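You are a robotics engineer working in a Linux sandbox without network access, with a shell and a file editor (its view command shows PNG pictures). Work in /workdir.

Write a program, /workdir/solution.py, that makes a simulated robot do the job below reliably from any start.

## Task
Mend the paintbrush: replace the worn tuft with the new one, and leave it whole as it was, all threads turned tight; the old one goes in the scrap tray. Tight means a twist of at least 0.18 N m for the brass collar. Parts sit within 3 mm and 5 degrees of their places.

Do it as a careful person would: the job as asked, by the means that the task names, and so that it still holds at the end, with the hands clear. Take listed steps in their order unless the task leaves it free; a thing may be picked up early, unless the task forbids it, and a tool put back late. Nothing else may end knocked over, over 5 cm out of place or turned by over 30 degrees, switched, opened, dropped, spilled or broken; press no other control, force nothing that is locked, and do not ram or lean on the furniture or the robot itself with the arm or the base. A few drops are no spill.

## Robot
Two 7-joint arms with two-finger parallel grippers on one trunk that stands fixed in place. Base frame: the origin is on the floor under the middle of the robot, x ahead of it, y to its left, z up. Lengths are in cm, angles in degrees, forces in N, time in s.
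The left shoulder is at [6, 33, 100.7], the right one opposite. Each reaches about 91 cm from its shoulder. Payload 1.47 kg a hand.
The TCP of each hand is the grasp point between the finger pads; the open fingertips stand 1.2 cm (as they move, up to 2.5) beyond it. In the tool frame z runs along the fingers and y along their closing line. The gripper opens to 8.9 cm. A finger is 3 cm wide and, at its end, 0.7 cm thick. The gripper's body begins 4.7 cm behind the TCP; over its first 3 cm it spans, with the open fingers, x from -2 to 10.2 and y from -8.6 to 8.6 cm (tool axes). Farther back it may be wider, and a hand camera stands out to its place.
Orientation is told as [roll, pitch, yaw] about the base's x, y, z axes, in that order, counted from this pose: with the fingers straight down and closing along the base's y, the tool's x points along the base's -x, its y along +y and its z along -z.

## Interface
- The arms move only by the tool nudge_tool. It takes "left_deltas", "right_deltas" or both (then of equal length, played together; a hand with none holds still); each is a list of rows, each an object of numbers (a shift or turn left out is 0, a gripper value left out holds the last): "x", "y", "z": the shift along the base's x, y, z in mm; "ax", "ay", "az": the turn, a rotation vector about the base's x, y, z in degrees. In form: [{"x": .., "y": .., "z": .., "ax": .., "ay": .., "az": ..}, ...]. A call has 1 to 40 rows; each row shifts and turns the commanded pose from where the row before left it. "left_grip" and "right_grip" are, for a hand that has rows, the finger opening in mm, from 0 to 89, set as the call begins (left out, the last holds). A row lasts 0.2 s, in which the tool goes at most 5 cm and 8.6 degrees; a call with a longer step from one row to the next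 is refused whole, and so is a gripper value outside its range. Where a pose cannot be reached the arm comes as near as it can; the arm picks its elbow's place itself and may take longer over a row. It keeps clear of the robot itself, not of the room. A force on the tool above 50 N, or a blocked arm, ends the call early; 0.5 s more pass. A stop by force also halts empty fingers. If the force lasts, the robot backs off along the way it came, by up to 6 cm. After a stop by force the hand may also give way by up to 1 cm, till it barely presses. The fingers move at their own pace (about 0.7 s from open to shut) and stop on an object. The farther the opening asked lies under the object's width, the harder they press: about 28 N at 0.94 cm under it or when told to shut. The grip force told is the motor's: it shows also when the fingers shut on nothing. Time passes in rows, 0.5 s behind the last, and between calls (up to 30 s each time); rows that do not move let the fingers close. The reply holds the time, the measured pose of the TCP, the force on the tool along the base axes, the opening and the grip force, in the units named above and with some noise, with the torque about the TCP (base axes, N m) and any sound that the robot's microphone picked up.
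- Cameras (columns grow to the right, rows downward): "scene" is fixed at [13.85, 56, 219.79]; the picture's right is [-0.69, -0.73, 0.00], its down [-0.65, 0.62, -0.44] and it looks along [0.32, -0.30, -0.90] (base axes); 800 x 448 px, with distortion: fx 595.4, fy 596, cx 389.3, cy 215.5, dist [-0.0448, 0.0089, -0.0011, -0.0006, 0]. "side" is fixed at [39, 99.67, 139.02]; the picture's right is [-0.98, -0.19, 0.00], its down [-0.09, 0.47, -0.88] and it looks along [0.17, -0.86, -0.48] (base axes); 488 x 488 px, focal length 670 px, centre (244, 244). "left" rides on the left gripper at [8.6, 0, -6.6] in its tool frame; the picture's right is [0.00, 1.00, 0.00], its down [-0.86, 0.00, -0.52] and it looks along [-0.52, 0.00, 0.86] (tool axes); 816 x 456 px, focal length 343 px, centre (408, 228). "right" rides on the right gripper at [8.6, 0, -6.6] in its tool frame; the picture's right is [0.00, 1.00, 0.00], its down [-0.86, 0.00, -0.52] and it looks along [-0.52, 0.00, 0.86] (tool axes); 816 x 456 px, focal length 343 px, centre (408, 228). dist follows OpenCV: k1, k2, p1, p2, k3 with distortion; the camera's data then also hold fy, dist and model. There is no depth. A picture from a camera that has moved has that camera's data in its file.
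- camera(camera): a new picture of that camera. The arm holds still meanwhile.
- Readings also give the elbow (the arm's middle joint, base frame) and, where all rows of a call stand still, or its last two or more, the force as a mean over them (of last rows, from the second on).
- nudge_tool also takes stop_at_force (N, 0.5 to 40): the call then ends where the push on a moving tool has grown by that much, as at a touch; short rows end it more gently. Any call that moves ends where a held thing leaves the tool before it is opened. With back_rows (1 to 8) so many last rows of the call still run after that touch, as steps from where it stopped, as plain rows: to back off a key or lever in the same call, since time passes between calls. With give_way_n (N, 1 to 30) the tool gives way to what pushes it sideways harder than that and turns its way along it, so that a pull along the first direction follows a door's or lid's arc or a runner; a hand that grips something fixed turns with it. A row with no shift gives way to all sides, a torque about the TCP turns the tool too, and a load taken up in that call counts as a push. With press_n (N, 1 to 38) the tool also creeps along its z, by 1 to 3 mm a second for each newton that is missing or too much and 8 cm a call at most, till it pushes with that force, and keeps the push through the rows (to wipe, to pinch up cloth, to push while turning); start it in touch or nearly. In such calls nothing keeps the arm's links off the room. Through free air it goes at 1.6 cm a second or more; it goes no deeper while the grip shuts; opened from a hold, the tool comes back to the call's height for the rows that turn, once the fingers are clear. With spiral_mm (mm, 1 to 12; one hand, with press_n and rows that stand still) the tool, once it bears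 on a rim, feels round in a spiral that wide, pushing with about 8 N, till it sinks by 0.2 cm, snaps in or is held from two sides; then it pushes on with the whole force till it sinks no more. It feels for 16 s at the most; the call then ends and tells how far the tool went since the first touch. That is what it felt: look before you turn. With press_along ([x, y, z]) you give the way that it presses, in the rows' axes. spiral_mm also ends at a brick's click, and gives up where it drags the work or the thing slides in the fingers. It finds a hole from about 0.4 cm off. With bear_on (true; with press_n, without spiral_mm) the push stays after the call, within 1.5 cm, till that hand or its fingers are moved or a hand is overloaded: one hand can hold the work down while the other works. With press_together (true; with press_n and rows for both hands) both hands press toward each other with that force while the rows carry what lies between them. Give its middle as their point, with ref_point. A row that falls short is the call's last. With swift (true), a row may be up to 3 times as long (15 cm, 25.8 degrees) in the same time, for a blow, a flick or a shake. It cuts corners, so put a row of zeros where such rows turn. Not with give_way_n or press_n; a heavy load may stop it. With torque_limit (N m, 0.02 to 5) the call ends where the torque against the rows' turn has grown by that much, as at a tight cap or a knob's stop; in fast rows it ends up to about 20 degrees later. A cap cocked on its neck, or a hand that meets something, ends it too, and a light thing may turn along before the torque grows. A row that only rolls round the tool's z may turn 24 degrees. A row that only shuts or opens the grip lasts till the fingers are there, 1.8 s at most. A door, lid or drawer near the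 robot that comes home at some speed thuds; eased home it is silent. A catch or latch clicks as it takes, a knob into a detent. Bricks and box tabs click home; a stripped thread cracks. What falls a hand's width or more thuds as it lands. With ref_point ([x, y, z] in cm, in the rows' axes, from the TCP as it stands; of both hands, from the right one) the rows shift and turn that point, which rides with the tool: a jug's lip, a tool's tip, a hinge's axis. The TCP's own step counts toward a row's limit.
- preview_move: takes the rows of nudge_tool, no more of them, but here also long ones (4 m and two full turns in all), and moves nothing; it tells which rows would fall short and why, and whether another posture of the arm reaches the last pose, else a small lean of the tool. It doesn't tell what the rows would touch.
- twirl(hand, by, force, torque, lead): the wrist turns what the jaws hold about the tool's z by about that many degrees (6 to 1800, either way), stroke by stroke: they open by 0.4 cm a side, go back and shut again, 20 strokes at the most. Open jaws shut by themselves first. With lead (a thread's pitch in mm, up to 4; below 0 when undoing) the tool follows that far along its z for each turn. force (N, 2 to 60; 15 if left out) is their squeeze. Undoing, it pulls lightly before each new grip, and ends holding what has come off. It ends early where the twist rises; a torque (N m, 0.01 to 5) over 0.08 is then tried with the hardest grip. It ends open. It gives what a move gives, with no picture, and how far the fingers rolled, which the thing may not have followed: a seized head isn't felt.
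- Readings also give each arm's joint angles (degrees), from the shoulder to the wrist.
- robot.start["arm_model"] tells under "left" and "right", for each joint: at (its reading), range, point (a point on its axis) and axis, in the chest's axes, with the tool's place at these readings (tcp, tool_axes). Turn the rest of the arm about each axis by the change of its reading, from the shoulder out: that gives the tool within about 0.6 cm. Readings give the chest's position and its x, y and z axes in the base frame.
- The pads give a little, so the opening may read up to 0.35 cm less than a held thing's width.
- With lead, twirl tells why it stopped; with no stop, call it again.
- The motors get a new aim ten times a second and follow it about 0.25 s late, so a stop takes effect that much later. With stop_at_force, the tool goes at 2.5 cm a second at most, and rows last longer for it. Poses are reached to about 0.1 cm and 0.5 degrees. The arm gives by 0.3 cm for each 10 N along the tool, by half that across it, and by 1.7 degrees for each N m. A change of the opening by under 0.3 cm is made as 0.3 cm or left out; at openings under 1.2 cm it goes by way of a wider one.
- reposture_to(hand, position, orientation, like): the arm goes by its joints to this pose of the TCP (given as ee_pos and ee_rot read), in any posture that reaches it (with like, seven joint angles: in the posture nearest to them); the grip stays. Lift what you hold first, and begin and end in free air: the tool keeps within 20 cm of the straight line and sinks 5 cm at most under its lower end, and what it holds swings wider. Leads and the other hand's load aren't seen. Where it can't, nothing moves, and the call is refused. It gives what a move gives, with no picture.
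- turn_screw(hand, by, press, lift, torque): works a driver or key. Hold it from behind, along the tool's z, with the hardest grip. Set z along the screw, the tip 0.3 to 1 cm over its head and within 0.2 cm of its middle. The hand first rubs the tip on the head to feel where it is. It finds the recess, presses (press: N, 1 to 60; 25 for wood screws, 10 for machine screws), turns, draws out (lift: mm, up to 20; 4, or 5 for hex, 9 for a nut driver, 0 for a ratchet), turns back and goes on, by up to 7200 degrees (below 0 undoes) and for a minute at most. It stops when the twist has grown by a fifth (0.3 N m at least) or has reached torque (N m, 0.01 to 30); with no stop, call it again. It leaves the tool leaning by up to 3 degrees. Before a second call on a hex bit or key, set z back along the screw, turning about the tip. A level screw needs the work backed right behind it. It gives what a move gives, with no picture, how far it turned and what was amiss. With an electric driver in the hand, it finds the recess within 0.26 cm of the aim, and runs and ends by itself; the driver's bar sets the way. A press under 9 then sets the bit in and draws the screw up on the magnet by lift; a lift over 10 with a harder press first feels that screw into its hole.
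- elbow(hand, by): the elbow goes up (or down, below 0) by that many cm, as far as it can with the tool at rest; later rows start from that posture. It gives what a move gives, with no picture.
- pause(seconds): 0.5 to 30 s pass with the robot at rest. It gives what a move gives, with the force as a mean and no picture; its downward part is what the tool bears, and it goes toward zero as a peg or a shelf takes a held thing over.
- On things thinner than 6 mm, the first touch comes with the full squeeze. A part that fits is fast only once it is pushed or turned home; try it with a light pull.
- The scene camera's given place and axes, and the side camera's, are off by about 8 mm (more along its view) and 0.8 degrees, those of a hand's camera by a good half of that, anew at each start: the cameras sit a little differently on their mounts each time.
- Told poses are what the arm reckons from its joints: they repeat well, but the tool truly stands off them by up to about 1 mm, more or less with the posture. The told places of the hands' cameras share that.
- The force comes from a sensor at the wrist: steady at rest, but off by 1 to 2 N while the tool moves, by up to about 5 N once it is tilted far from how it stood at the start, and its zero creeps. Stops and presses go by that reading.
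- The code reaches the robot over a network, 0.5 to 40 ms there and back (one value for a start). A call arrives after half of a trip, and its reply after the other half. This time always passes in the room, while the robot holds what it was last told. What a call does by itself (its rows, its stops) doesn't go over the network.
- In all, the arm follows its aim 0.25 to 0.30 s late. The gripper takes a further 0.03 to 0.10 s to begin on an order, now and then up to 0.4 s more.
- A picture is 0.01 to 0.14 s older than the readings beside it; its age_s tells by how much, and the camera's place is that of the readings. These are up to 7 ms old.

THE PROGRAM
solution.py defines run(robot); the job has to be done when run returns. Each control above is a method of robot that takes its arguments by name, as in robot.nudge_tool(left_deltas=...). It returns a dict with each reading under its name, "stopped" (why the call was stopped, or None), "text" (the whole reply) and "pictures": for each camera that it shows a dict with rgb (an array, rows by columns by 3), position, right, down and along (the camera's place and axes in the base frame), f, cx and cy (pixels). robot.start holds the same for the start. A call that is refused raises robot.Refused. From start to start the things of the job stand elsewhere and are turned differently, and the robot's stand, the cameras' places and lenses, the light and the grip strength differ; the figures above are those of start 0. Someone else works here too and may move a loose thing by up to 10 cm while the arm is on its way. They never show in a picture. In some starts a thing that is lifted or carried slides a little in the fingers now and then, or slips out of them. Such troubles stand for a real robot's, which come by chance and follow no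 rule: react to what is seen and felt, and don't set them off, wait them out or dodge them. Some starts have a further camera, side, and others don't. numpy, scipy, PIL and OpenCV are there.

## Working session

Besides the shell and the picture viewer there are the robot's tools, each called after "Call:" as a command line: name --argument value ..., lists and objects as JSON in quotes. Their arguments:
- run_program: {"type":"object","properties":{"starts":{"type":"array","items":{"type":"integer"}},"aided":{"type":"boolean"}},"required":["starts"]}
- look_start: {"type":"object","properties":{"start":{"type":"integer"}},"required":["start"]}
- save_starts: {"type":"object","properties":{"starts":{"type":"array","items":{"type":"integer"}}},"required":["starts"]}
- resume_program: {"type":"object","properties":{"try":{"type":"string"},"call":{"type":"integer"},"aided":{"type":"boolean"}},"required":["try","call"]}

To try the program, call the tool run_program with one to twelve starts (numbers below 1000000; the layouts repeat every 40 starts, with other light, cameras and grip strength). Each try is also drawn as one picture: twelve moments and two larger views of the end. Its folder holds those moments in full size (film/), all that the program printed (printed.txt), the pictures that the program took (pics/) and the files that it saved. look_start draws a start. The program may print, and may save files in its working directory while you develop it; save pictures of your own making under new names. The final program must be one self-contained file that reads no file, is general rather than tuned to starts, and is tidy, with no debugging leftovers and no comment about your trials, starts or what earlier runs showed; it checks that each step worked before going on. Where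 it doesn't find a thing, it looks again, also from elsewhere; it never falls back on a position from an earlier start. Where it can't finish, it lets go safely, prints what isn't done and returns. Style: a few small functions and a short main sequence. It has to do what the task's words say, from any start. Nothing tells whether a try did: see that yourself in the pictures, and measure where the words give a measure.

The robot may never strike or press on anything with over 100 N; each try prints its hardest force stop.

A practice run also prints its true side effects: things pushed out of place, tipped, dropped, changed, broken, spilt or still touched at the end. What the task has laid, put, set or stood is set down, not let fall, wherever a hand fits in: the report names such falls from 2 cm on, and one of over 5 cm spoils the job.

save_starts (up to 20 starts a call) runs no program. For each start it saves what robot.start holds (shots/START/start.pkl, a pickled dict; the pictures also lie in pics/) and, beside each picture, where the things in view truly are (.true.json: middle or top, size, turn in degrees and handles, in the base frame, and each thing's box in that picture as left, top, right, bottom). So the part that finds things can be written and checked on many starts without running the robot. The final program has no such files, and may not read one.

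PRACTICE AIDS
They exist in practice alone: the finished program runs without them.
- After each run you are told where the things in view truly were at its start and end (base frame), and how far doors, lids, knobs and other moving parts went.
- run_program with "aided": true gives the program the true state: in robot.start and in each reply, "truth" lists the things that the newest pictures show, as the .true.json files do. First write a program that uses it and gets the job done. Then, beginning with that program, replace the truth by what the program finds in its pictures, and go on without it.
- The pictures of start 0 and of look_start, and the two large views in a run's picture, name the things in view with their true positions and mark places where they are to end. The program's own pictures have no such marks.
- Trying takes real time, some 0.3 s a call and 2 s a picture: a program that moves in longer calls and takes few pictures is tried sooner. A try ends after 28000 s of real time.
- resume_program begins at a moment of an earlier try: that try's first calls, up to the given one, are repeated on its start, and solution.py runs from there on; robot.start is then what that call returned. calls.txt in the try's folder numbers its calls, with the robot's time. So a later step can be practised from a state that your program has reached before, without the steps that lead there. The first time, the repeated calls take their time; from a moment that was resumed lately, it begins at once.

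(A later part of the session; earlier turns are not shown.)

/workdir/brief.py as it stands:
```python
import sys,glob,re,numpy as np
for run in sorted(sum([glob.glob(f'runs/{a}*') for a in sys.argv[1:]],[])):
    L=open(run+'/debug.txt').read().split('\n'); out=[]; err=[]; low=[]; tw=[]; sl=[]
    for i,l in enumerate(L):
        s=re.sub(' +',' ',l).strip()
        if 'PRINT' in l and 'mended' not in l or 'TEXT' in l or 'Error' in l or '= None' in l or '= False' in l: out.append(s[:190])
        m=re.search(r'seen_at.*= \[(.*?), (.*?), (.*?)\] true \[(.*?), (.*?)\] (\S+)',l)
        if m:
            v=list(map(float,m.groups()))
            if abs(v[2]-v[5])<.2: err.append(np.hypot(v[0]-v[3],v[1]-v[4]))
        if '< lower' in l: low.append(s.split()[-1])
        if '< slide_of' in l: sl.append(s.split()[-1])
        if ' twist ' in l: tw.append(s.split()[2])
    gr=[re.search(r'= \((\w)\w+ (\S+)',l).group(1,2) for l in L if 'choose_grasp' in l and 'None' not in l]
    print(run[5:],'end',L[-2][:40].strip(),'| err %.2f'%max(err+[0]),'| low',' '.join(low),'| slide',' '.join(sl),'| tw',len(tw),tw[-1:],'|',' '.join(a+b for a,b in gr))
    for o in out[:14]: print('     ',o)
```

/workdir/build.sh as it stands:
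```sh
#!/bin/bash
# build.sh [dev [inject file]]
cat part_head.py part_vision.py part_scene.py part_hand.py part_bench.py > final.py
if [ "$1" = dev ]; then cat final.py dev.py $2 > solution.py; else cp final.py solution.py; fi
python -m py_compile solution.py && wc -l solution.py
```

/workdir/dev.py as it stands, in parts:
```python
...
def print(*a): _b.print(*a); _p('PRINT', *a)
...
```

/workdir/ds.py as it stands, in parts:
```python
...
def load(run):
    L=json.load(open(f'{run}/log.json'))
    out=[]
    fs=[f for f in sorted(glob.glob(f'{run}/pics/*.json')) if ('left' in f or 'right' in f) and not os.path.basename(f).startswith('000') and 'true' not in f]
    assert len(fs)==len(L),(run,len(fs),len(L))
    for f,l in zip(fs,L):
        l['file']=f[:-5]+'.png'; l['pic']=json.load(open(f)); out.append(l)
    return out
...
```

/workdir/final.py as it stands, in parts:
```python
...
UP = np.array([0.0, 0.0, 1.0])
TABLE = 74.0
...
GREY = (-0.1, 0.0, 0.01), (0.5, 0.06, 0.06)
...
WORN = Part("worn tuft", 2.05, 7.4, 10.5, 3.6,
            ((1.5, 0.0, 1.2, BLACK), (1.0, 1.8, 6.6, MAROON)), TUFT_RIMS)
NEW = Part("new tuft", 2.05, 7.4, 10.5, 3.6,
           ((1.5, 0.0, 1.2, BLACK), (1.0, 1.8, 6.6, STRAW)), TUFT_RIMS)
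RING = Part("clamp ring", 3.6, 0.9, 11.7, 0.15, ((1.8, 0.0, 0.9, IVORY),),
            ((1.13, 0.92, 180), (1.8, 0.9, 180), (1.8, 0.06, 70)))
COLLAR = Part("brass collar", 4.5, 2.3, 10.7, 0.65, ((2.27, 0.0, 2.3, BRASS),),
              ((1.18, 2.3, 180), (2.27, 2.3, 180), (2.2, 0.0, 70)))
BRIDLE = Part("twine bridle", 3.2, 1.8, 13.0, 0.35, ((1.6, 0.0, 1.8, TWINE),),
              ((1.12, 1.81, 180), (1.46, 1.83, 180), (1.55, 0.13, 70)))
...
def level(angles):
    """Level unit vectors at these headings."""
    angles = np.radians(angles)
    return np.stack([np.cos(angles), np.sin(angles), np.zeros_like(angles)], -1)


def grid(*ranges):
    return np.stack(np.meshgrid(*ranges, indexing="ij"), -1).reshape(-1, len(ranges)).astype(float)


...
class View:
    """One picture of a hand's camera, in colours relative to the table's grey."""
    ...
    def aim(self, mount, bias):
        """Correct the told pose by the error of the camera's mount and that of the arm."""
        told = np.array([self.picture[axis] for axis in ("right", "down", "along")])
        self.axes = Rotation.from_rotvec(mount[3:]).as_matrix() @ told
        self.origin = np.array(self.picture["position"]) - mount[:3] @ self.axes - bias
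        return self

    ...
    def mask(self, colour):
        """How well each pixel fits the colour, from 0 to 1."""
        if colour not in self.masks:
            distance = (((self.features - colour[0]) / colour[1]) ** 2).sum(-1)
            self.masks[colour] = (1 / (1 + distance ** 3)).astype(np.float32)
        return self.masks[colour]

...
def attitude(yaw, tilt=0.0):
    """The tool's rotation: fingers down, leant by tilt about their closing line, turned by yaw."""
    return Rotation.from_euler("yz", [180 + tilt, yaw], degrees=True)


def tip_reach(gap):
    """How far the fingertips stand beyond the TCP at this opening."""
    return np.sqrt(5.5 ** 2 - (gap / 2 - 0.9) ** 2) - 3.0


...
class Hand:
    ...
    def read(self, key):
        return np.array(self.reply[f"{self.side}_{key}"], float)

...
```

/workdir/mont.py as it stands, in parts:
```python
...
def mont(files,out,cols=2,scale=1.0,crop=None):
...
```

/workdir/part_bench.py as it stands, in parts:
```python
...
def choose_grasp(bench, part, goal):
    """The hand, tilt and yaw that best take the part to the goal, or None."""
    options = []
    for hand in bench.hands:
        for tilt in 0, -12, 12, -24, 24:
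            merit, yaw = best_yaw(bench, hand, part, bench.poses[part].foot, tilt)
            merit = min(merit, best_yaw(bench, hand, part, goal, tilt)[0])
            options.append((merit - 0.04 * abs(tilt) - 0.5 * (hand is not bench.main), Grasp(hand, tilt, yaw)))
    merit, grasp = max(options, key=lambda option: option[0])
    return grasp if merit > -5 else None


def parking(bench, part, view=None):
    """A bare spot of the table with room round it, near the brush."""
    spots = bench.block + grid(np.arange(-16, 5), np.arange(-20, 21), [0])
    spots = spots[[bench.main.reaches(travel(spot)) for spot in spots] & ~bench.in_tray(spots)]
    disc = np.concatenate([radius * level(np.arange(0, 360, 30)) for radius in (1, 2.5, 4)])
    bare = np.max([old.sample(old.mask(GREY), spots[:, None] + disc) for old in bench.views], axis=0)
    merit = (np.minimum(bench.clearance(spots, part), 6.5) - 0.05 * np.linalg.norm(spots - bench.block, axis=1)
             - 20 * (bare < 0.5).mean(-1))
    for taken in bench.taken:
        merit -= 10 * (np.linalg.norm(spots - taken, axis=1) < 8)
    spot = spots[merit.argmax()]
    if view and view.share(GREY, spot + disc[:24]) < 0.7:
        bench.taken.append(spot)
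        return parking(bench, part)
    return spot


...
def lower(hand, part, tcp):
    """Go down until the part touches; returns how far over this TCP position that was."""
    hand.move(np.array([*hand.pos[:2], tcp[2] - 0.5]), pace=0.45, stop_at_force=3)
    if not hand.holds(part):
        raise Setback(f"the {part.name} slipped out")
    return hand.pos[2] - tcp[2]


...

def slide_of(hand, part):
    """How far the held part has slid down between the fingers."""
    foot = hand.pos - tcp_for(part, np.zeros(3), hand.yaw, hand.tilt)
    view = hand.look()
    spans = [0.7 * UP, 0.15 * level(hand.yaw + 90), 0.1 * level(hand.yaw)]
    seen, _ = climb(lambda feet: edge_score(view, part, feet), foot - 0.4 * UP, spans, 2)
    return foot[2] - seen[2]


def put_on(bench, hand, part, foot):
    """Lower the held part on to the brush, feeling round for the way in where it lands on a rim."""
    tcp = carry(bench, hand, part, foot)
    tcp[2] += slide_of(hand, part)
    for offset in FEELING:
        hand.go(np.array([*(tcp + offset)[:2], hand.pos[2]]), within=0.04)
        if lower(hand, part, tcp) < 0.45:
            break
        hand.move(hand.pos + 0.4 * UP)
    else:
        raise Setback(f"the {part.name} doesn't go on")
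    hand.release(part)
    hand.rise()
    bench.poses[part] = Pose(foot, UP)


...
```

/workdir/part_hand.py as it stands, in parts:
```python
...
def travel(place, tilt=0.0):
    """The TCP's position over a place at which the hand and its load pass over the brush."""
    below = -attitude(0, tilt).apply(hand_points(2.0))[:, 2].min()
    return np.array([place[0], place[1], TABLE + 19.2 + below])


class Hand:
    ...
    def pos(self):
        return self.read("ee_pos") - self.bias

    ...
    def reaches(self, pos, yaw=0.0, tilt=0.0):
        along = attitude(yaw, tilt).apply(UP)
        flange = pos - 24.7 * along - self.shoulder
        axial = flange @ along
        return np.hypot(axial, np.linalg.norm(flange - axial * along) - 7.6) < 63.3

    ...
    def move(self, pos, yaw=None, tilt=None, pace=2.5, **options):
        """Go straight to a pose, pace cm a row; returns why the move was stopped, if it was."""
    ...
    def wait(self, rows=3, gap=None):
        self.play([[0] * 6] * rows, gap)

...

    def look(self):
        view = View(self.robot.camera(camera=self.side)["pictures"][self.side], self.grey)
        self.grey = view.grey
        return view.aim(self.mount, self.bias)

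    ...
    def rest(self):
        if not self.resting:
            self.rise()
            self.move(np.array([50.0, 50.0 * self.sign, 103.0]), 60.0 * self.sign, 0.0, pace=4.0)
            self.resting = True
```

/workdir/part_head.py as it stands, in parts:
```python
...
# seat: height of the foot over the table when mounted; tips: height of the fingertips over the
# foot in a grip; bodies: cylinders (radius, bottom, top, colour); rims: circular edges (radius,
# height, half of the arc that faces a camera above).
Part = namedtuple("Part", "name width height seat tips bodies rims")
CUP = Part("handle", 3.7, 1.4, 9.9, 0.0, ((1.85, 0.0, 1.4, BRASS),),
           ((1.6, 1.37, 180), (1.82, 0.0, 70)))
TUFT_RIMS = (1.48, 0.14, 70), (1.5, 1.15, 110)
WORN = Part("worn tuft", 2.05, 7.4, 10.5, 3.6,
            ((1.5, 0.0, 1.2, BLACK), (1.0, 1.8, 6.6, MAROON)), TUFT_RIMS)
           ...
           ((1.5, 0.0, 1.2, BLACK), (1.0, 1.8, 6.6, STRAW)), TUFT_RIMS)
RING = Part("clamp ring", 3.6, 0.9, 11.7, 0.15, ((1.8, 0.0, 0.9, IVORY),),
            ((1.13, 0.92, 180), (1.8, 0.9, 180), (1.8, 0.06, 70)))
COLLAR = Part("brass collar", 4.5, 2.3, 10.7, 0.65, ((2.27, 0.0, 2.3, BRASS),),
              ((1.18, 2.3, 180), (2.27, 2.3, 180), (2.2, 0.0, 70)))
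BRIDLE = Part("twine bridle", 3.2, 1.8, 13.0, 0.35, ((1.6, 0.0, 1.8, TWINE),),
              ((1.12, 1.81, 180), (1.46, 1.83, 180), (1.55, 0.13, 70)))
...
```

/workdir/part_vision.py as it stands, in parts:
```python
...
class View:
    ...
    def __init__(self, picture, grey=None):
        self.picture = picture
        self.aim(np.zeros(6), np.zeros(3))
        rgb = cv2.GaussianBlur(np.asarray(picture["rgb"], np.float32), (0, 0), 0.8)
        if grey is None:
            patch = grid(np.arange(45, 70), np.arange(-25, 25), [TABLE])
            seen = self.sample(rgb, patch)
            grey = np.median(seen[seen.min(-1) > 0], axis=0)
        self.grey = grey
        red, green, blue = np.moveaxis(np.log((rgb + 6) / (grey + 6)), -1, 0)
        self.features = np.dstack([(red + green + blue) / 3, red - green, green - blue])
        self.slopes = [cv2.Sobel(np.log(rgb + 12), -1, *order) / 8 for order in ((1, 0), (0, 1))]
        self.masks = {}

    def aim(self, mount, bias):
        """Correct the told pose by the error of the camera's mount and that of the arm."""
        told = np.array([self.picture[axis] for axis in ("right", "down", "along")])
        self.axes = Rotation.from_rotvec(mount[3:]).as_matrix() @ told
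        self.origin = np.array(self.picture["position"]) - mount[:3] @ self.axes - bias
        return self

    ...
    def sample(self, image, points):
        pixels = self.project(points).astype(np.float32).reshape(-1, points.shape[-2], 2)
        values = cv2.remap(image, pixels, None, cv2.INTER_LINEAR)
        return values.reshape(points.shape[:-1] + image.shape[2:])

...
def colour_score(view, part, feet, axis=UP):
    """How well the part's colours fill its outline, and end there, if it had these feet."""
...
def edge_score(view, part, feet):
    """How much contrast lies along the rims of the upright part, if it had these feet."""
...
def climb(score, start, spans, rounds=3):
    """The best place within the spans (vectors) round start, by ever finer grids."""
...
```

Call:
run_program --starts '[3,15,16,29,31,37,35,38]' --aided true

```text
start 3: the program ran to its end; ended at 469 s after 305 calls; force stops 0; side effects: none; picture: runs/016_start3/film.png
truly, at the start (base frame, cm): new tuft middle [57.0, 11.2, 77.7], turned 137.0 degrees; twine bridle middle [65.0, 1.0, 87.9], turned -90.0 degrees; brass collar middle [65.0, 1.0, 85.8], turned -90.0 degrees; worn tuft middle [65.0, 1.0, 88.2], turned -90.0 degrees; scrap tray top [67.1, 19.8, 74.4], turned -92.0 degrees; paintbrush handle middle [65.0, 1.0, 79.9], turned -90.0 degrees; scrap tray middle [67.1, 19.8, 75.3], turned -92.0 degrees
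truly, at the end (base frame, cm): new tuft middle [65.0, 1.0, 88.2], turned 129.0 degrees; twine bridle middle [65.0, 1.0, 87.9], turned -90.0 degrees; brass collar middle [65.0, 1.0, 85.8], turned 62.0 degrees; worn tuft middle [67.2, 20.3, 78.1], turned -71.0 degrees; scrap tray top [67.1, 19.8, 74.4], turned -92.0 degrees; madder red t-shirt middle [53.2, 50.4, 76.6], its own corners (two of the hem, then the upper outer ends) [[55.0, 49.7, 74.1], [51.6, 55.5, 74.1], [49.4, 59.1, 74.5], [59.8, 43.1, 74.1]], the middle of its top edge [53.1, 61.9, 74.1], 24% lying open; brush stock middle [56.1, -43.0, 75.1], turned -90.0 degrees; locking peg middle [69.1, -45.1, 76.5], turned -90.0 degrees; locking peg middle [69.1, -36.9, 76.5], turned -90.0 degrees; short cane middle [73.7, -49.2, 77.8], turned -90.0 degrees; short cane middle [73.7, -45.1, 77.8], turned -90.0 degrees; short cane middle [73.7, -41.0, 77.8], turned -90.0 degrees; short cane middle [73.7, -36.9, 77.8], turned -90.0 degrees; short cane middle [73.7, -32.8, 77.8], turned -90.0 degrees; brush yoke middle [57.0, -78.0, 74.5], turned -87.0 degrees; scrap tray middle [67.1, 19.8, 75.3], turned -92.0 degrees
The brush is mended.

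start 15: the program ran to its end; ended at 433 s after 282 calls; force stops 0; side effects: none; picture: runs/016_start15/film.png
truly, at the start (base frame, cm): new tuft middle [74.4, -2.3, 77.7], turned 0.0 degrees; twine bridle middle [65.0, -9.0, 87.9], turned -90.0 degrees; brass collar middle [65.0, -9.0, 85.8], turned -90.0 degrees; worn tuft middle [65.0, -9.0, 88.2], turned -90.0 degrees; scrap tray top [58.8, 6.7, 74.4], turned -94.0 degrees; scrap tray middle [58.8, 6.7, 75.3], turned -94.0 degrees; madder red t-shirt middle [53.2, 40.4, 76.6], its own corners (two of the hem, then the upper outer ends) [[55.0, 39.6, 74.1], [51.6, 45.5, 74.1], [49.4, 49.1, 74.5], [59.8, 33.1, 74.1]], the middle of its top edge [53.2, 51.9, 74.1], 24% lying open; paintbrush handle middle [65.0, -9.0, 79.9], turned -90.0 degrees
truly, at the end (base frame, cm): new tuft middle [65.0, -9.0, 88.2], turned 14.0 degrees; twine bridle middle [65.0, -9.1, 87.9], turned -89.0 degrees; brass collar middle [65.0, -9.0, 85.8], turned -97.0 degrees; worn tuft middle [58.5, 7.4, 78.1], turned -75.0 degrees; scrap tray top [58.8, 6.7, 74.4], turned -94.0 degrees; madder red t-shirt middle [53.2, 40.4, 76.6], its own corners (two of the hem, then the upper outer ends) [[55.0, 39.6, 74.1], [51.6, 45.5, 74.1], [49.4, 49.1, 74.5], [59.8, 33.1, 74.1]], the middle of its top edge [53.2, 51.9, 74.1], 24% lying open; brush stock middle [56.1, -53.0, 75.1], turned -90.0 degrees; locking peg middle [69.1, -46.9, 76.5], turned -90.0 degrees; locking peg middle [69.1, -55.1, 76.5], turned -90.0 degrees; short cane middle [73.7, -51.0, 77.8], turned -90.0 degrees; short cane middle [73.7, -46.9, 77.8], turned -90.0 degrees; short cane middle [73.7, -55.1, 77.8], turned -90.0 degrees; short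 cane middle [73.7, -42.8, 77.8], turned -90.0 degrees; short cane middle [73.7, -59.2, 77.8], turned -90.0 degrees
The brush is mended.

start 16: the program ran to its end; ended at 495 s after 326 calls; force stops 0; side effects: none; picture: runs/016_start16/film.png
truly, at the start (base frame, cm): new tuft middle [69.6, -7.0, 77.7], turned 154.0 degrees; twine bridle middle [60.0, -9.0, 87.9], turned -90.0 degrees; brass collar middle [60.0, -9.0, 85.8], turned -90.0 degrees; worn tuft middle [60.0, -9.0, 88.2], turned -90.0 degrees; scrap tray top [57.8, 11.0, 74.4], turned -94.0 degrees; paintbrush handle middle [60.0, -9.0, 79.9], turned -90.0 degrees; scrap tray middle [57.8, 11.0, 75.3], turned -94.0 degrees; locking peg middle [64.1, -46.9, 76.5], turned -90.0 degrees; short cane middle [68.7, -42.8, 77.8], turned -90.0 degrees
truly, at the end (base frame, cm): new tuft middle [60.0, -9.0, 88.2], turned -125.0 degrees; twine bridle middle [60.0, -8.9, 87.9], turned -81.0 degrees; brass collar middle [60.0, -9.0, 85.8], turned -172.0 degrees; worn tuft middle [57.8, 11.3, 78.1], turned -72.0 degrees; scrap tray top [57.8, 11.0, 74.4], turned -94.0 degrees; madder red t-shirt middle [48.2, 40.4, 76.6], its own corners (two of the hem, then the upper outer ends) [[50.0, 39.7, 74.1], [46.6, 45.5, 74.1], [44.4, 49.1, 74.5], [54.8, 33.1, 74.1]], the middle of its top edge [48.2, 51.9, 74.1], 24% lying open; brush stock middle [51.1, -53.0, 75.1], turned -90.0 degrees; locking peg middle [64.1, -46.9, 76.5], turned -90.0 degrees; locking peg middle [64.1, -55.1, 76.5], turned -90.0 degrees; short cane middle [68.7, -51.0, 77.8], turned -90.0 degrees; short cane middle [68.7, -46.9, 77.8], turned -90.0 degrees; short cane middle [68.7, -55.1, 77.8], turned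 -90.0 degrees; short cane middle [68.7, -42.8, 77.8], turned -90.0 degrees; short cane middle [68.7, -59.2, 77.8], turned -90.0 degrees; rake brush leaflet middle [84.4, -70.0, 87.3], turned -90.0 degrees
Trying again: the brass collar slipped out.
The brush is mended.

start 29: the program ran to its end; ended at 493 s after 323 calls; force stops 0; side effects: none; picture: runs/016_start29/film.png
truly, at the start (base frame, cm): new tuft middle [62.6, -20.5, 77.7], turned 159.0 degrees; twine bridle middle [60.0, 6.0, 87.9], turned -90.0 degrees; brass collar middle [60.0, 6.0, 85.8], turned -90.0 degrees; worn tuft middle [60.0, 6.0, 88.2], turned -90.0 degrees; scrap tray top [56.4, 20.9, 74.4], turned -103.0 degrees; paintbrush handle middle [60.0, 6.0, 79.9], turned -90.0 degrees; scrap tray middle [56.4, 20.9, 75.3], turned -103.0 degrees
truly, at the end (base frame, cm): new tuft middle [60.0, 6.0, 88.2], turned 179.0 degrees; twine bridle middle [60.0, 6.0, 87.9], turned -90.0 degrees; brass collar middle [60.0, 6.0, 85.8], turned 65.0 degrees; worn tuft middle [56.3, 21.5, 78.1], turned -76.0 degrees; scrap tray top [56.4, 20.9, 74.4], turned -103.0 degrees; madder red t-shirt middle [48.2, 55.4, 76.6], its own corners (two of the hem, then the upper outer ends) [[50.0, 54.6, 74.1], [46.6, 60.5, 74.1], [44.4, 64.1, 74.5], [54.8, 48.1, 74.1]], the middle of its top edge [48.2, 66.9, 74.1], 24% lying open; brush stock middle [51.1, -38.0, 75.1], turned -90.0 degrees; locking peg middle [64.1, -40.1, 76.5], turned -90.0 degrees; short cane middle [68.7, -44.2, 77.8], turned -90.0 degrees; short cane middle [68.7, -40.1, 77.8], turned -90.0 degrees; locking peg middle [64.1, -31.9, 76.5], turned -90.0 degrees; short cane middle [68.7, -36.0, 77.8],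 turned -90.0 degrees; short cane middle [68.7, -31.9, 77.8], turned -90.0 degrees; brush yoke middle [52.0, -73.0, 74.5], turned -87.0 degrees; short cane middle [68.7, -27.8, 77.8], turned -90.0 degrees; rake brush leaflet middle [84.4, -55.0, 87.3], turned -90.0 degrees
The brush is mended.

start 31: the program ran to its end; ended at 513 s after 329 calls; force stops 0; side effects: none; picture: runs/016_start31/film.png
truly, at the start (base frame, cm): new tuft middle [69.7, -21.7, 77.7], turned -73.0 degrees; twine bridle middle [60.0, 1.0, 87.9], turned -90.0 degrees; brass collar middle [60.0, 1.0, 85.8], turned -90.0 degrees; worn tuft middle [60.0, 1.0, 88.2], turned -90.0 degrees; scrap tray top [50.4, 12.6, 74.4], turned -126.0 degrees; scrap tray middle [50.4, 12.6, 75.3], turned -126.0 degrees; paintbrush handle middle [60.0, 1.0, 79.9], turned -90.0 degrees
truly, at the end (base frame, cm): new tuft middle [60.0, 1.0, 88.2], turned -55.0 degrees; twine bridle middle [60.0, 0.9, 87.9], turned -90.0 degrees; brass collar middle [60.0, 1.0, 85.8], turned 60.0 degrees; worn tuft middle [50.1, 13.0, 78.1], turned 27.0 degrees; scrap tray top [50.4, 12.6, 74.4], turned -126.0 degrees; madder red t-shirt middle [48.2, 50.4, 76.6], its own corners (two of the hem, then the upper outer ends) [[50.0, 49.6, 74.1], [46.6, 55.5, 74.1], [44.4, 59.1, 74.5], [54.8, 43.1, 74.1]], the middle of its top edge [48.2, 61.9, 74.1], 24% lying open; brush stock middle [51.1, -43.0, 75.1], turned -90.0 degrees; locking peg middle [64.1, -45.1, 76.5], turned -90.0 degrees; short cane middle [68.7, -49.2, 77.8], turned -90.0 degrees; short cane middle [68.7, -45.1, 77.8], turned -90.0 degrees; locking peg middle [64.1, -36.9, 76.5], turned -90.0 degrees; short cane middle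 [68.7, -41.0, 77.8], turned -90.0 degrees; short cane middle [68.7, -36.9, 77.8], turned -90.0 degrees; short cane middle [68.7, -32.8, 77.8], turned -90.0 degrees; brush yoke middle [52.0, -78.0, 74.5], turned -87.0 degrees; rake brush leaflet middle [84.4, -60.0, 87.3], turned -90.0 degrees
The brush is mended.

start 37: the program ran to its end; ended at 465 s after 301 calls; force stops 0; side effects: none; picture: runs/016_start37/film.png
truly, at the start (base frame, cm): new tuft middle [64.4, -18.5, 77.7], turned -128.0 degrees; twine bridle middle [60.0, -9.0, 87.9], turned -90.0 degrees; brass collar middle [60.0, -9.0, 85.8], turned -90.0 degrees; worn tuft middle [60.0, -9.0, 88.2], turned -90.0 degrees; scrap tray top [49.4, 3.8, 74.4], turned -106.0 degrees; locking peg middle [64.1, -46.9, 76.5], turned -90.0 degrees; brush stock middle [51.1, -53.0, 75.1], turned -90.0 degrees; short cane middle [68.7, -42.8, 77.8], turned -90.0 degrees; paintbrush handle middle [60.0, -9.0, 79.9], turned -90.0 degrees; short cane middle [68.7, -46.9, 77.8], turned -90.0 degrees; scrap tray middle [49.4, 3.8, 75.3], turned -106.0 degrees; locking peg middle [64.1, -55.1, 76.5], turned -90.0 degrees; short cane middle [68.7, -51.0, 77.8], turned -90.0 degrees; short cane middle [68.7, -55.1, 77.8], turned -90.0 degrees; short cane middle [68.7, -59.2, 77.8], turned -90.0 degrees
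truly, at the end (base frame, cm): new tuft middle [60.0, -9.0, 88.2], turned 79.0 degrees; twine bridle middle [59.9, -9.0, 87.9], turned -89.0 degrees; brass collar middle [60.0, -9.0, 85.8], turned -96.0 degrees; worn tuft middle [48.9, 4.4, 78.1], turned -74.0 degrees; scrap tray top [49.4, 3.8, 74.4], turned -106.0 degrees; madder red t-shirt middle [48.2, 40.4, 76.6], its own corners (two of the hem, then the upper outer ends) [[50.0, 39.6, 74.1], [46.6, 45.5, 74.1], [44.4, 49.1, 74.5], [54.8, 33.1, 74.1]], the middle of its top edge [48.2, 51.9, 74.1], 24% lying open; brush stock middle [51.1, -53.0, 75.1], turned -90.0 degrees; locking peg middle [64.1, -46.9, 76.5], turned -90.0 degrees; locking peg middle [64.1, -55.1, 76.5], turned -90.0 degrees; short cane middle [68.7, -51.0, 77.8], turned -90.0 degrees; short cane middle [68.7, -46.9, 77.8], turned -90.0 degrees; short cane middle [68.7, -55.1, 77.8], turned -90.0 degrees; short cane middle [68.7, -42.8, 77.8], turned -90.0 degrees; short cane middle [68.7, -59.2, 77.8], turned -90.0 degrees; rake brush leaflet middle [84.4, -70.0, 87.3], turned -90.0 degrees
The brush is mended.

start 35: the program ran to its end; ended at 476 s after 310 calls; force stops 0; side effects: none; picture: runs/016_start35/film.png
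truly, at the start (base frame, cm): new tuft middle [68.7, -6.4, 77.7], turned 140.0 degrees; twine bridle middle [65.0, 6.0, 87.9], turned -90.0 degrees; brass collar middle [65.0, 6.0, 85.8], turned -90.0 degrees; worn tuft middle [65.0, 6.0, 88.2], turned -90.0 degrees; scrap tray top [57.9, 22.7, 74.4], turned -98.0 degrees; scrap tray middle [57.9, 22.7, 75.3], turned -98.0 degrees; paintbrush handle middle [65.0, 6.0, 79.9], turned -90.0 degrees
truly, at the end (base frame, cm): new tuft middle [65.0, 6.0, 88.2], turned 137.0 degrees; twine bridle middle [64.9, 5.9, 87.9], turned -91.0 degrees; brass collar middle [65.0, 6.0, 85.8], turned 65.0 degrees; worn tuft middle [57.6, 23.4, 78.1], turned -76.0 degrees; scrap tray top [57.9, 22.7, 74.4], turned -98.0 degrees; madder red t-shirt middle [53.2, 55.4, 76.6], its own corners (two of the hem, then the upper outer ends) [[55.0, 54.7, 74.1], [51.6, 60.5, 74.1], [49.4, 64.1, 74.5], [59.8, 48.1, 74.1]], the middle of its top edge [53.1, 66.9, 74.1], 24% lying open; brush stock middle [56.1, -38.0, 75.1], turned -90.0 degrees; locking peg middle [69.1, -40.1, 76.5], turned -90.0 degrees; short cane middle [73.7, -44.2, 77.8], turned -90.0 degrees; short cane middle [73.7, -40.1, 77.8], turned -90.0 degrees; locking peg middle [69.1, -31.9, 76.5], turned -90.0 degrees; brush yoke middle [57.0, -73.0, 74.5], turned -87.0 degrees; short cane middle [73.7, -36.0, 77.8], turned -90.0 degrees; short cane middle [73.7, -31.9, 77.8], turned -90.0 degrees; scrap tray middle [57.9, 22.7, 75.3], turned -98.0 degrees; short cane middle [73.7, -27.8, 77.8], turned -90.0 degrees
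The brush is mended.

start 38: the program ran to its end; ended at 194 s after 108 calls; force stops 0; side effects: mop collar is still touched; picture: runs/016_start38/film.png
truly, at the start (base frame, cm): new tuft middle [45.5, -12.9, 77.7], turned 150.0 degrees; twine bridle middle [60.0, 1.0, 87.9], turned -90.0 degrees; brass collar middle [60.0, 1.0, 85.8], turned -90.0 degrees; worn tuft middle [60.0, 1.0, 88.2], turned -90.0 degrees; scrap tray top [61.5, 20.0, 74.4], turned -93.0 degrees; paintbrush handle middle [60.0, 1.0, 79.9], turned -90.0 degrees
truly, at the end (base frame, cm): new tuft middle [45.5, -12.9, 77.7], turned 150.0 degrees; clamp ring middle [60.0, 1.1, 86.1], turned -89.0 degrees; twine bridle middle [51.9, 20.1, 74.9], turned 85.0 degrees; brass collar middle [50.0, 50.2, 100.6], turned 135.0 degrees; worn tuft middle [60.0, 1.0, 88.2], turned -90.0 degrees; scrap tray top [61.5, 20.0, 74.4], turned -93.0 degrees; madder red t-shirt middle [48.2, 50.4, 76.6], its own corners (two of the hem, then the upper outer ends) [[50.0, 49.7, 74.1], [46.6, 55.5, 74.1], [44.4, 59.1, 74.5], [54.8, 43.1, 74.1]], the middle of its top edge [48.1, 61.9, 74.1], 24% lying open; brush stock middle [51.1, -43.0, 75.1], turned -90.0 degrees; locking peg middle [64.1, -45.1, 76.5], turned -90.0 degrees; short cane middle [68.7, -49.2, 77.8], turned -90.0 degrees; short cane middle [68.7, -45.1, 77.8], turned -90.0 degrees; locking peg middle [64.1, -36.9, 76.5], turned -90.0 degrees; short cane middle [68.7, -41.0, 77.8], turned -90.0 degrees; short cane middle [68.7, -36.9, 77.8], turned -90.0 degrees; short cane middle [68.7, -32.8, 77.8], turned -90.0 degrees; brush yoke middle [52.0, -78.0, 74.5], turned -87.0 degrees
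Trying again: there is no room to set the brass collar down.
Trying again: there is no room to set the brass collar down.
Trying again: there is no room to set the brass collar down.
Trying again: there is no room to set the brass collar down.
Trying again: there is no room to set the brass collar down.
Stopped: the brass collar could not be handled. Not done: unscrew the brass collar; take off the clamp ring; put the worn tuft in the scrap tray; set in the new tuft; put back the clamp ring; screw on the brass collar; put back the twine bridle.
```

```bash
cd /workdir && python brief.py 016
```

```text
016_start15 end 430.1  PRINT The brush is mended. | err 0.17 | low -0.04 0.07 0.00 -0.02 -0.52 -0.03 0.06 -0.03 | slide 1.00 -0.02 -0.05 -0.02 | tw 15 ['0.33'] | r0 r0 r0 r-24 r0 r0 r0
016_start16 end 491.9  PRINT The brush is mended. | err 0.19 | low 0.01 0.32 -0.04 0.03 -0.41 0.07 0.04 0.04 | slide 0.47 -0.16 -0.05 -0.02 | tw 23 ['0.33'] | r0 r0 r-12 r12 r0 r0 r0 r0
      307.8 TEXT ['stopped in row 5 (right hand): the held thing left the tool; the commanded pose is now the measured one'] [59.98, -21.18, 83.65] [28.2, 25.4, -17.7, 107.1, 10.1, 49.0, -46.9]
      307.8 PRINT Trying again: the brass collar slipped out.
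016_start29 end 490.2  PRINT The brush is mended. | err 0.17 | low -0.01 0.08 0.00 0.01 -0.06 -0.06 -0.02 -0.01 | slide 0.02 -0.02 -0.05 -0.02 | tw 25 ['0.31'] | l0 l0 l0 r0 l0 l0 l0
016_start3 end 464.7  PRINT The brush is mended. | err 0.11 | low 0.00 0.02 -0.04 -0.09 0.22 0.04 -0.01 -0.00 | slide -0.27 0.02 -0.02 0.02 | tw 27 ['0.34'] | l0 l0 l0 l0 l0 l0 l0
016_start31 end 509.7  PRINT The brush is mended. | err 0.17 | low 0.05 0.02 -0.05 0.05 -0.29 -0.09 -0.03 -0.00 | slide 0.26 0.09 -0.05 0.02 | tw 27 ['0.36'] | l0 l0 l0 r0 l0 l0 l0
016_start35 end 471.9  PRINT The brush is mended. | err 0.14 | low -0.03 0.02 0.01 0.00 0.64 0.02 -0.10 -0.02 -0.13 | slide -0.02 0.12 0.02 0.09 | tw 27 ['0.35'] | l0 l0 l0 l-24 l0 l0 l0
016_start37 end 462.5  PRINT The brush is mended. | err 0.23 | low 0.04 0.07 -0.01 0.02 0.03 0.05 0.10 -0.02 | slide 0.02 -0.16 -0.02 -0.05 | tw 15 ['0.35'] | r0 r0 r0 r0 r0 r0 r0
016_start38 end 186.5  PRINT Stopped: the brass collar | err 0.13 | low 0.02 | slide  | tw 0 [] | l0
      186.5 PRINT Trying again: there is no room to set the brass collar down.
      186.5 PRINT Trying again: there is no room to set the brass collar down.
      186.5 PRINT Trying again: there is no room to set the brass collar down.
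      186.5 PRINT Trying again: there is no room to set the brass collar down.
      186.5 PRINT Trying again: there is no room to set the brass collar down.
      186.5 PRINT Stopped: the brass collar could not be handled. Not done: unscrew the brass collar; take off the clamp ring; put the worn tuft in the scrap tray; set in the new tuft; put back th
```

```bash
cd /workdir && head -8 runs/016_start38/debug.txt | cut -c1-200; cat > ds2.py <<'E'
"""Views of dev runs of the real program."""
import json,glob,os,cv2,numpy as np
exec(open('/workdir/final.py').read())
def load(run):
    run=glob.glob(f'/workdir/runs/{run}')[0]
    L=json.load(open(f'{run}/log.json'))
    fs=[f for f in sorted(glob.glob(f'{run}/pics/*.json')) if ('left' in f or 'right' in f) and not os.path.basename(f).startswith('000') and 'true' not in f]
    assert len(fs)==len(L),(run,len(fs),len(L))
    grey={}
    for f,l in zip(fs,L):
        l['file']=f[:-5]+'.png'; l['pic']=json.load(open(f)); l['run']=os.path.basename(run)
        if l['side'] not in grey: grey[l['side']]=View({**l['pic'],'rgb':rgb(l)}).grey
        l['grey']=grey[l['side']]
    return L
def rgb(l): return cv2.imread(l['file'])[...,::-1]
def view(l): return View({**l['pic'],'rgb':rgb(l)},l['grey']).aim(np.array(l['mount']),np.array(l['bias']))
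def sheet(ls,out='/workdir/v/a.png',cols=2,crop=None,scale=1):
    from mont import mont
    ims=[]
    for l in ls:
        im=cv2.rotate(l['im'] if 'im' in l else cv2.imread(l['file']),cv2.ROTATE_180)
        if crop: im=im[crop[1]:crop[3],crop[0]:crop[2]].copy()
        cv2.putText(im,l['run'][4:]+' %.0f'%l['t'],(3,im.shape[0]-6),0,0.5,(0,255,0),1); ims.append(im)
    mont(ims,out,cols,scale)
E
python - <<'E'
from ds2 import *
L=load('016_start38'); print(L[0]['grey'],L[1]['grey'])
ls=[L[0],L[2],L[4]]
out=[]
for l in ls:
    out+=[l,dict(l,im=cv2.cvtColor((view(l).mask(GREY)*255).astype(np.uint8),cv2.COLOR_GRAY2BGR))]
sheet(out,scale=.6)
E
```

```text
   0.0  > survey 
   3.1    < find_block ( ) = [60.0, 1.5, 74.0] 
  16.1    < calibrate (   ) [60.0, 1.5, 74.0] = ([0.02, 0.3, -0.78, 0.0, -0.0, -0.0] [59.93, 1.07, 74.0]) 
  16.1    < find_leaflet (   ) [59.93, 1.07, 74.0] = ([69.89, 1.94, 74.0] [1.0, 0.09, 0.0]) 
  16.1    < find_tray (   ) [59.93, 1.07, 74.0] = ([61.49, 20.76, 74.0] 86.99) 
  16.1    < spot_part  new tuft (   ) = ([45.53, -12.93, 74.0] [0.0, 0.0, 1.0]) true [45.5, -12.9] 74.0 tilt 0
  16.1  > remove  twine bridle parking
  16.1    < choose_grasp  twine bridle [56.93, 10.07, 74.0] = (left 0 -0.63) 
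[96.17456 89.35741 88.07319] [114.970184 107.50563   96.90173 ]
```

View /workdir/v/a.png

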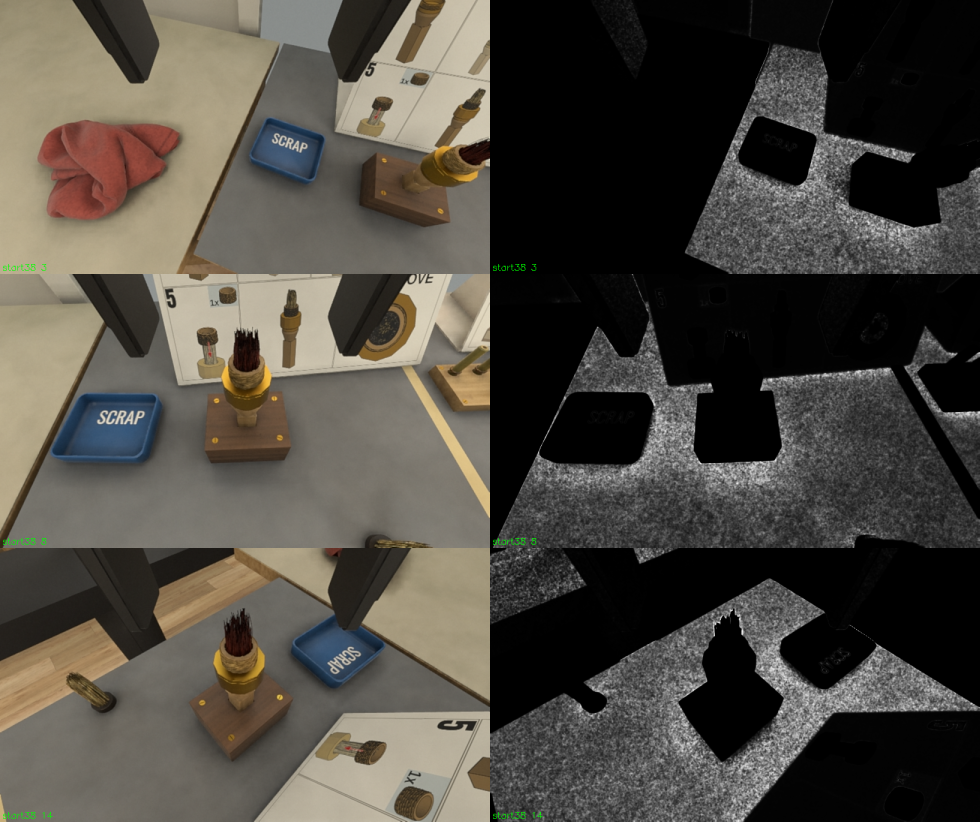

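```bash
cd /workdir && python - <<'E'
s=open('part_vision.py').read()
s=s.replace('''        if grey is None:
            patch = grid(np.arange(45, 70), np.arange(-25, 25), [TABLE])
            seen = self.sample(rgb, patch)
            grey = np.median(seen[seen.min(-1) > 0], axis=0)
        self.grey = grey
        red, green, blue = np.moveaxis(np.log((rgb + 6) / (grey + 6)), -1, 0)
''','''        self.grey = self.table_colour(rgb) if grey is None else grey
        red, green, blue = np.moveaxis(np.log((rgb + 6) / (self.grey + 6)), -1, 0)
''')
s=s.replace('''    def aim(self, mount, bias):''','''    def table_colour(self, rgb):
        """The commonest colour of the table's top before the robot."""
        seen = self.sample(cv2.blur(rgb, (5, 5)), grid(np.arange(44, 70), np.arange(-25, 25), [TABLE]))
        seen = seen[seen.min(-1) > 0]
        shade = np.log(seen) @ np.array([[0.0, 0.15, 0.0], [1, -1, 0], [0, 1, -1]]).T
        alike = np.linalg.norm(shade[:, None] - shade, axis=-1) < 0.04
        return np.median(seen[alike[alike.sum(1).argmax()]], axis=0)

    def aim(self, mount, bias):''')
open('part_vision.py','w').write(s)
E
./build.sh dev; cat > t1.py <<'E'
from ds2 import *
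import pickle,collections
for run in sorted(glob.glob('runs/01[56]*')):
    L=load(run[5:]); o=[]
    for side in('left','right'):
        ls=[l for l in L if l['side']==side]
        if len(ls)<4: continue
        v=view(ls[2]); P=grid(np.arange(44,70),np.arange(-25,25),[74]); F=v.sample(v.features,P); F=F[(np.abs(F[:,1:])<.08).all(1)&(F[:,0]!=0)]
        o.append(np.round(np.median(F,0),3))
    print(run,o)
PARTS={p.name:p for p in (WORN,NEW,RING,COLLAR,BRIDLE)}
items=[]
for l in pickle.load(open('ds.pkl','rb')):
    w=l['tag'].split(' ',1)
    if w[0]=='carried' and w[1] in l['truth'] and np.linalg.norm(np.array(l['pos'][:2])-l['brush'])<1.5:
        items.append((PARTS[w[1]],l,View({**l['pic'],'rgb':rgb(l)},l['grey'].astype(np.float32)).aim(l['q'],np.r_[l['block']-l['brush'],0]),np.r_[l['block']-l['brush'],0]))
for run in sorted(glob.glob('runs/01[56]*')):
    k=0
    for l in load(run[5:]):
        if 'slide_of' in l['tag']:
            p=(NEW,RING,COLLAR,BRIDLE)[k]; k+=1; items.append((p,l,view(l),0))
R=collections.defaultdict(list)
for p,l,v,b in items:
    rot=Rotation.from_euler('xyz',l['rot'],degrees=True)*attitude(0); _,cl,al=rot.as_matrix().T
    yaw=np.degrees(np.arctan2(-cl[0],cl[1])); tilt=np.degrees(np.arctan2(-al@level(yaw),-al[2]))
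    foot=np.array(l['pos'])-b-(p.tips+1)*UP+(tip_reach(p.width)-1)*al
    t=l['truth'][p.name]; z=t['centre'][2]-p.height/2
    spans=[0.7*UP,0.15*level(yaw+90),0.1*level(yaw)]; r=[foot[2]-z]
    for wc in (0,.3,1):
        seen,_=climb(lambda f:edge_score(v,p,f)+wc*colour_score(v,p,f),foot-.4*UP,spans,2); r.append(seen[2]-z)
    seen,_=climb(lambda f:colour_score(v,p,f),foot-.4*UP,spans,2); r.append(seen[2]-z)
    R[p.name].append(r)
for k,v in R.items(): v=np.array(v); print(k,len(v),'mean',np.round(v.mean(0),2),'min',np.round(v.min(0),2),'max',np.round(v.max(0),2))
sheet([l for p,l,v,b in items if p is NEW and 't' in l],cols=8,crop=(308,60,508,340))
E
python t1.py
```

```text
926 solution.py
runs/015_start17 [array([ 0.078, -0.002, -0.004], dtype=float32)]
runs/016_start15 [array([-0.133,  0.001, -0.005], dtype=float32)]
runs/016_start16 [array([-0.096, -0.001, -0.004], dtype=float32)]
runs/016_start29 [array([-0.021,  0.001, -0.001], dtype=float32), array([ 0.032, -0.003, -0.004], dtype=float32)]
runs/016_start3 [array([ 0.078, -0.   , -0.004], dtype=float32)]
runs/016_start31 [array([ 0.034, -0.003, -0.001], dtype=float32), array([-0.011, -0.002, -0.005], dtype=float32)]
runs/016_start35 [array([0.   , 0.002, 0.001], dtype=float32)]
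runs/016_start37 [array([ 0.096, -0.003, -0.006], dtype=float32)]
runs/016_start38 [array([ 0.013, -0.002, -0.006], dtype=float32)]
new tuft 20 mean [-0.02 -0.12 -0.09 -0.06 -0.06] min [-0.15 -0.94 -0.4  -0.35 -0.42] max [0.07 0.08 0.08 0.12 0.2 ]
clamp ring 20 mean [-0.02 -0.03 -0.03 -0.04 -0.06] min [-0.16 -0.14 -0.14 -0.14 -0.4 ] max [0.06 0.07 0.07 0.07 0.36]
brass collar 20 mean [ 0.01  0.03  0.02  0.02 -0.04] min [-0.06 -0.12 -0.12 -0.12 -0.71] max [0.16 0.19 0.19 0.19 0.5 ]
twine bridle 18 mean [-0.01 -0.03 -0.04 -0.03 -0.16] min [-0.08 -0.15 -0.15 -0.16 -0.58] max [0.08 0.04 0.04 0.15 0.2 ]
```

View /workdir/v/a.png

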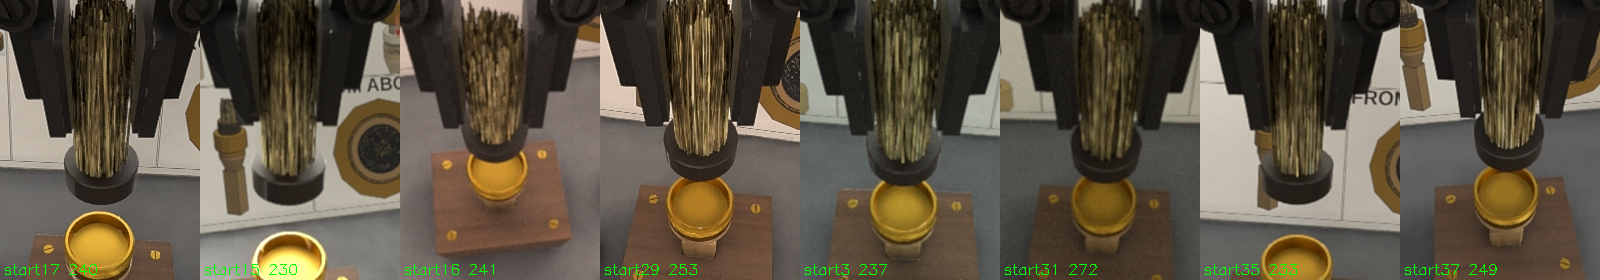

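```bash
cd /workdir && python - <<'E'
import re
s=open('part_head.py').read()
s=s.replace('''# foot in a grip; bodies: cylinders (radius, bottom, top, colour); rims: circular edges (radius,
# height, half of the arc that faces a camera above).
Part = namedtuple("Part", "name width height seat tips bodies rims")''','''# foot in a grip; snag: a part that stops this far over its seat has landed on a rim; bodies:
# cylinders (radius, bottom, top, colour); rims: edges (radius, height, half of the arc in sight).
Part = namedtuple("Part", "name width height seat tips snag bodies rims")''')
s=s.replace('9.9, 0.0, (','9.9, 0.0, 0.0, (').replace('10.5, 3.6,','10.5, 3.6, 0.45,').replace('11.7, 0.15,','11.7, 0.15, 1.0,').replace('10.7, 0.65,','10.7, 0.65, 1.0,').replace('13.0, 0.35,','13.0, 0.35, 1.0,')
open('part_head.py','w').write(s)
s=open('part_bench.py').read()
a=s.index('def slide_of('); b=s.index('def put_on(')
s=s[:a]+s[b:]
s=s.replace("    tcp[2] += slide_of(hand, part)\n","").replace("if lower(hand, part, tcp) < 0.45:","if lower(hand, part, tcp) < part.snag:")
s=s.replace('''    for taken in bench.taken:
''','''    merit += [all(hand.reaches(travel(spot)) for hand in bench.hands) for spot in spots]
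    for taken in bench.taken:
''')
s=s.replace('''    for hand in bench.hands:
        hand.rest()
''','''    for hand in bench.hands:
        hand.let_go()
        hand.rest()
''')
open('part_bench.py','w').write(s)
s=open('part_hand.py').read()
s=s.replace('''    def look(self):''','''    def let_go(self):
        """If something is still gripped, set it down on what lies below and open."""
        if self.read("gripper_force") > 8:
            self.move(np.array([*self.pos[:2], TABLE + 2.0]), pace=0.45, stop_at_force=3)
            self.wait(4, min(self.read("finger_gap") + 1.6, 8.9))

    def look(self):''')
open('part_hand.py','w').write(s)
E
./build.sh dev
```

```text
924 solution.py
```

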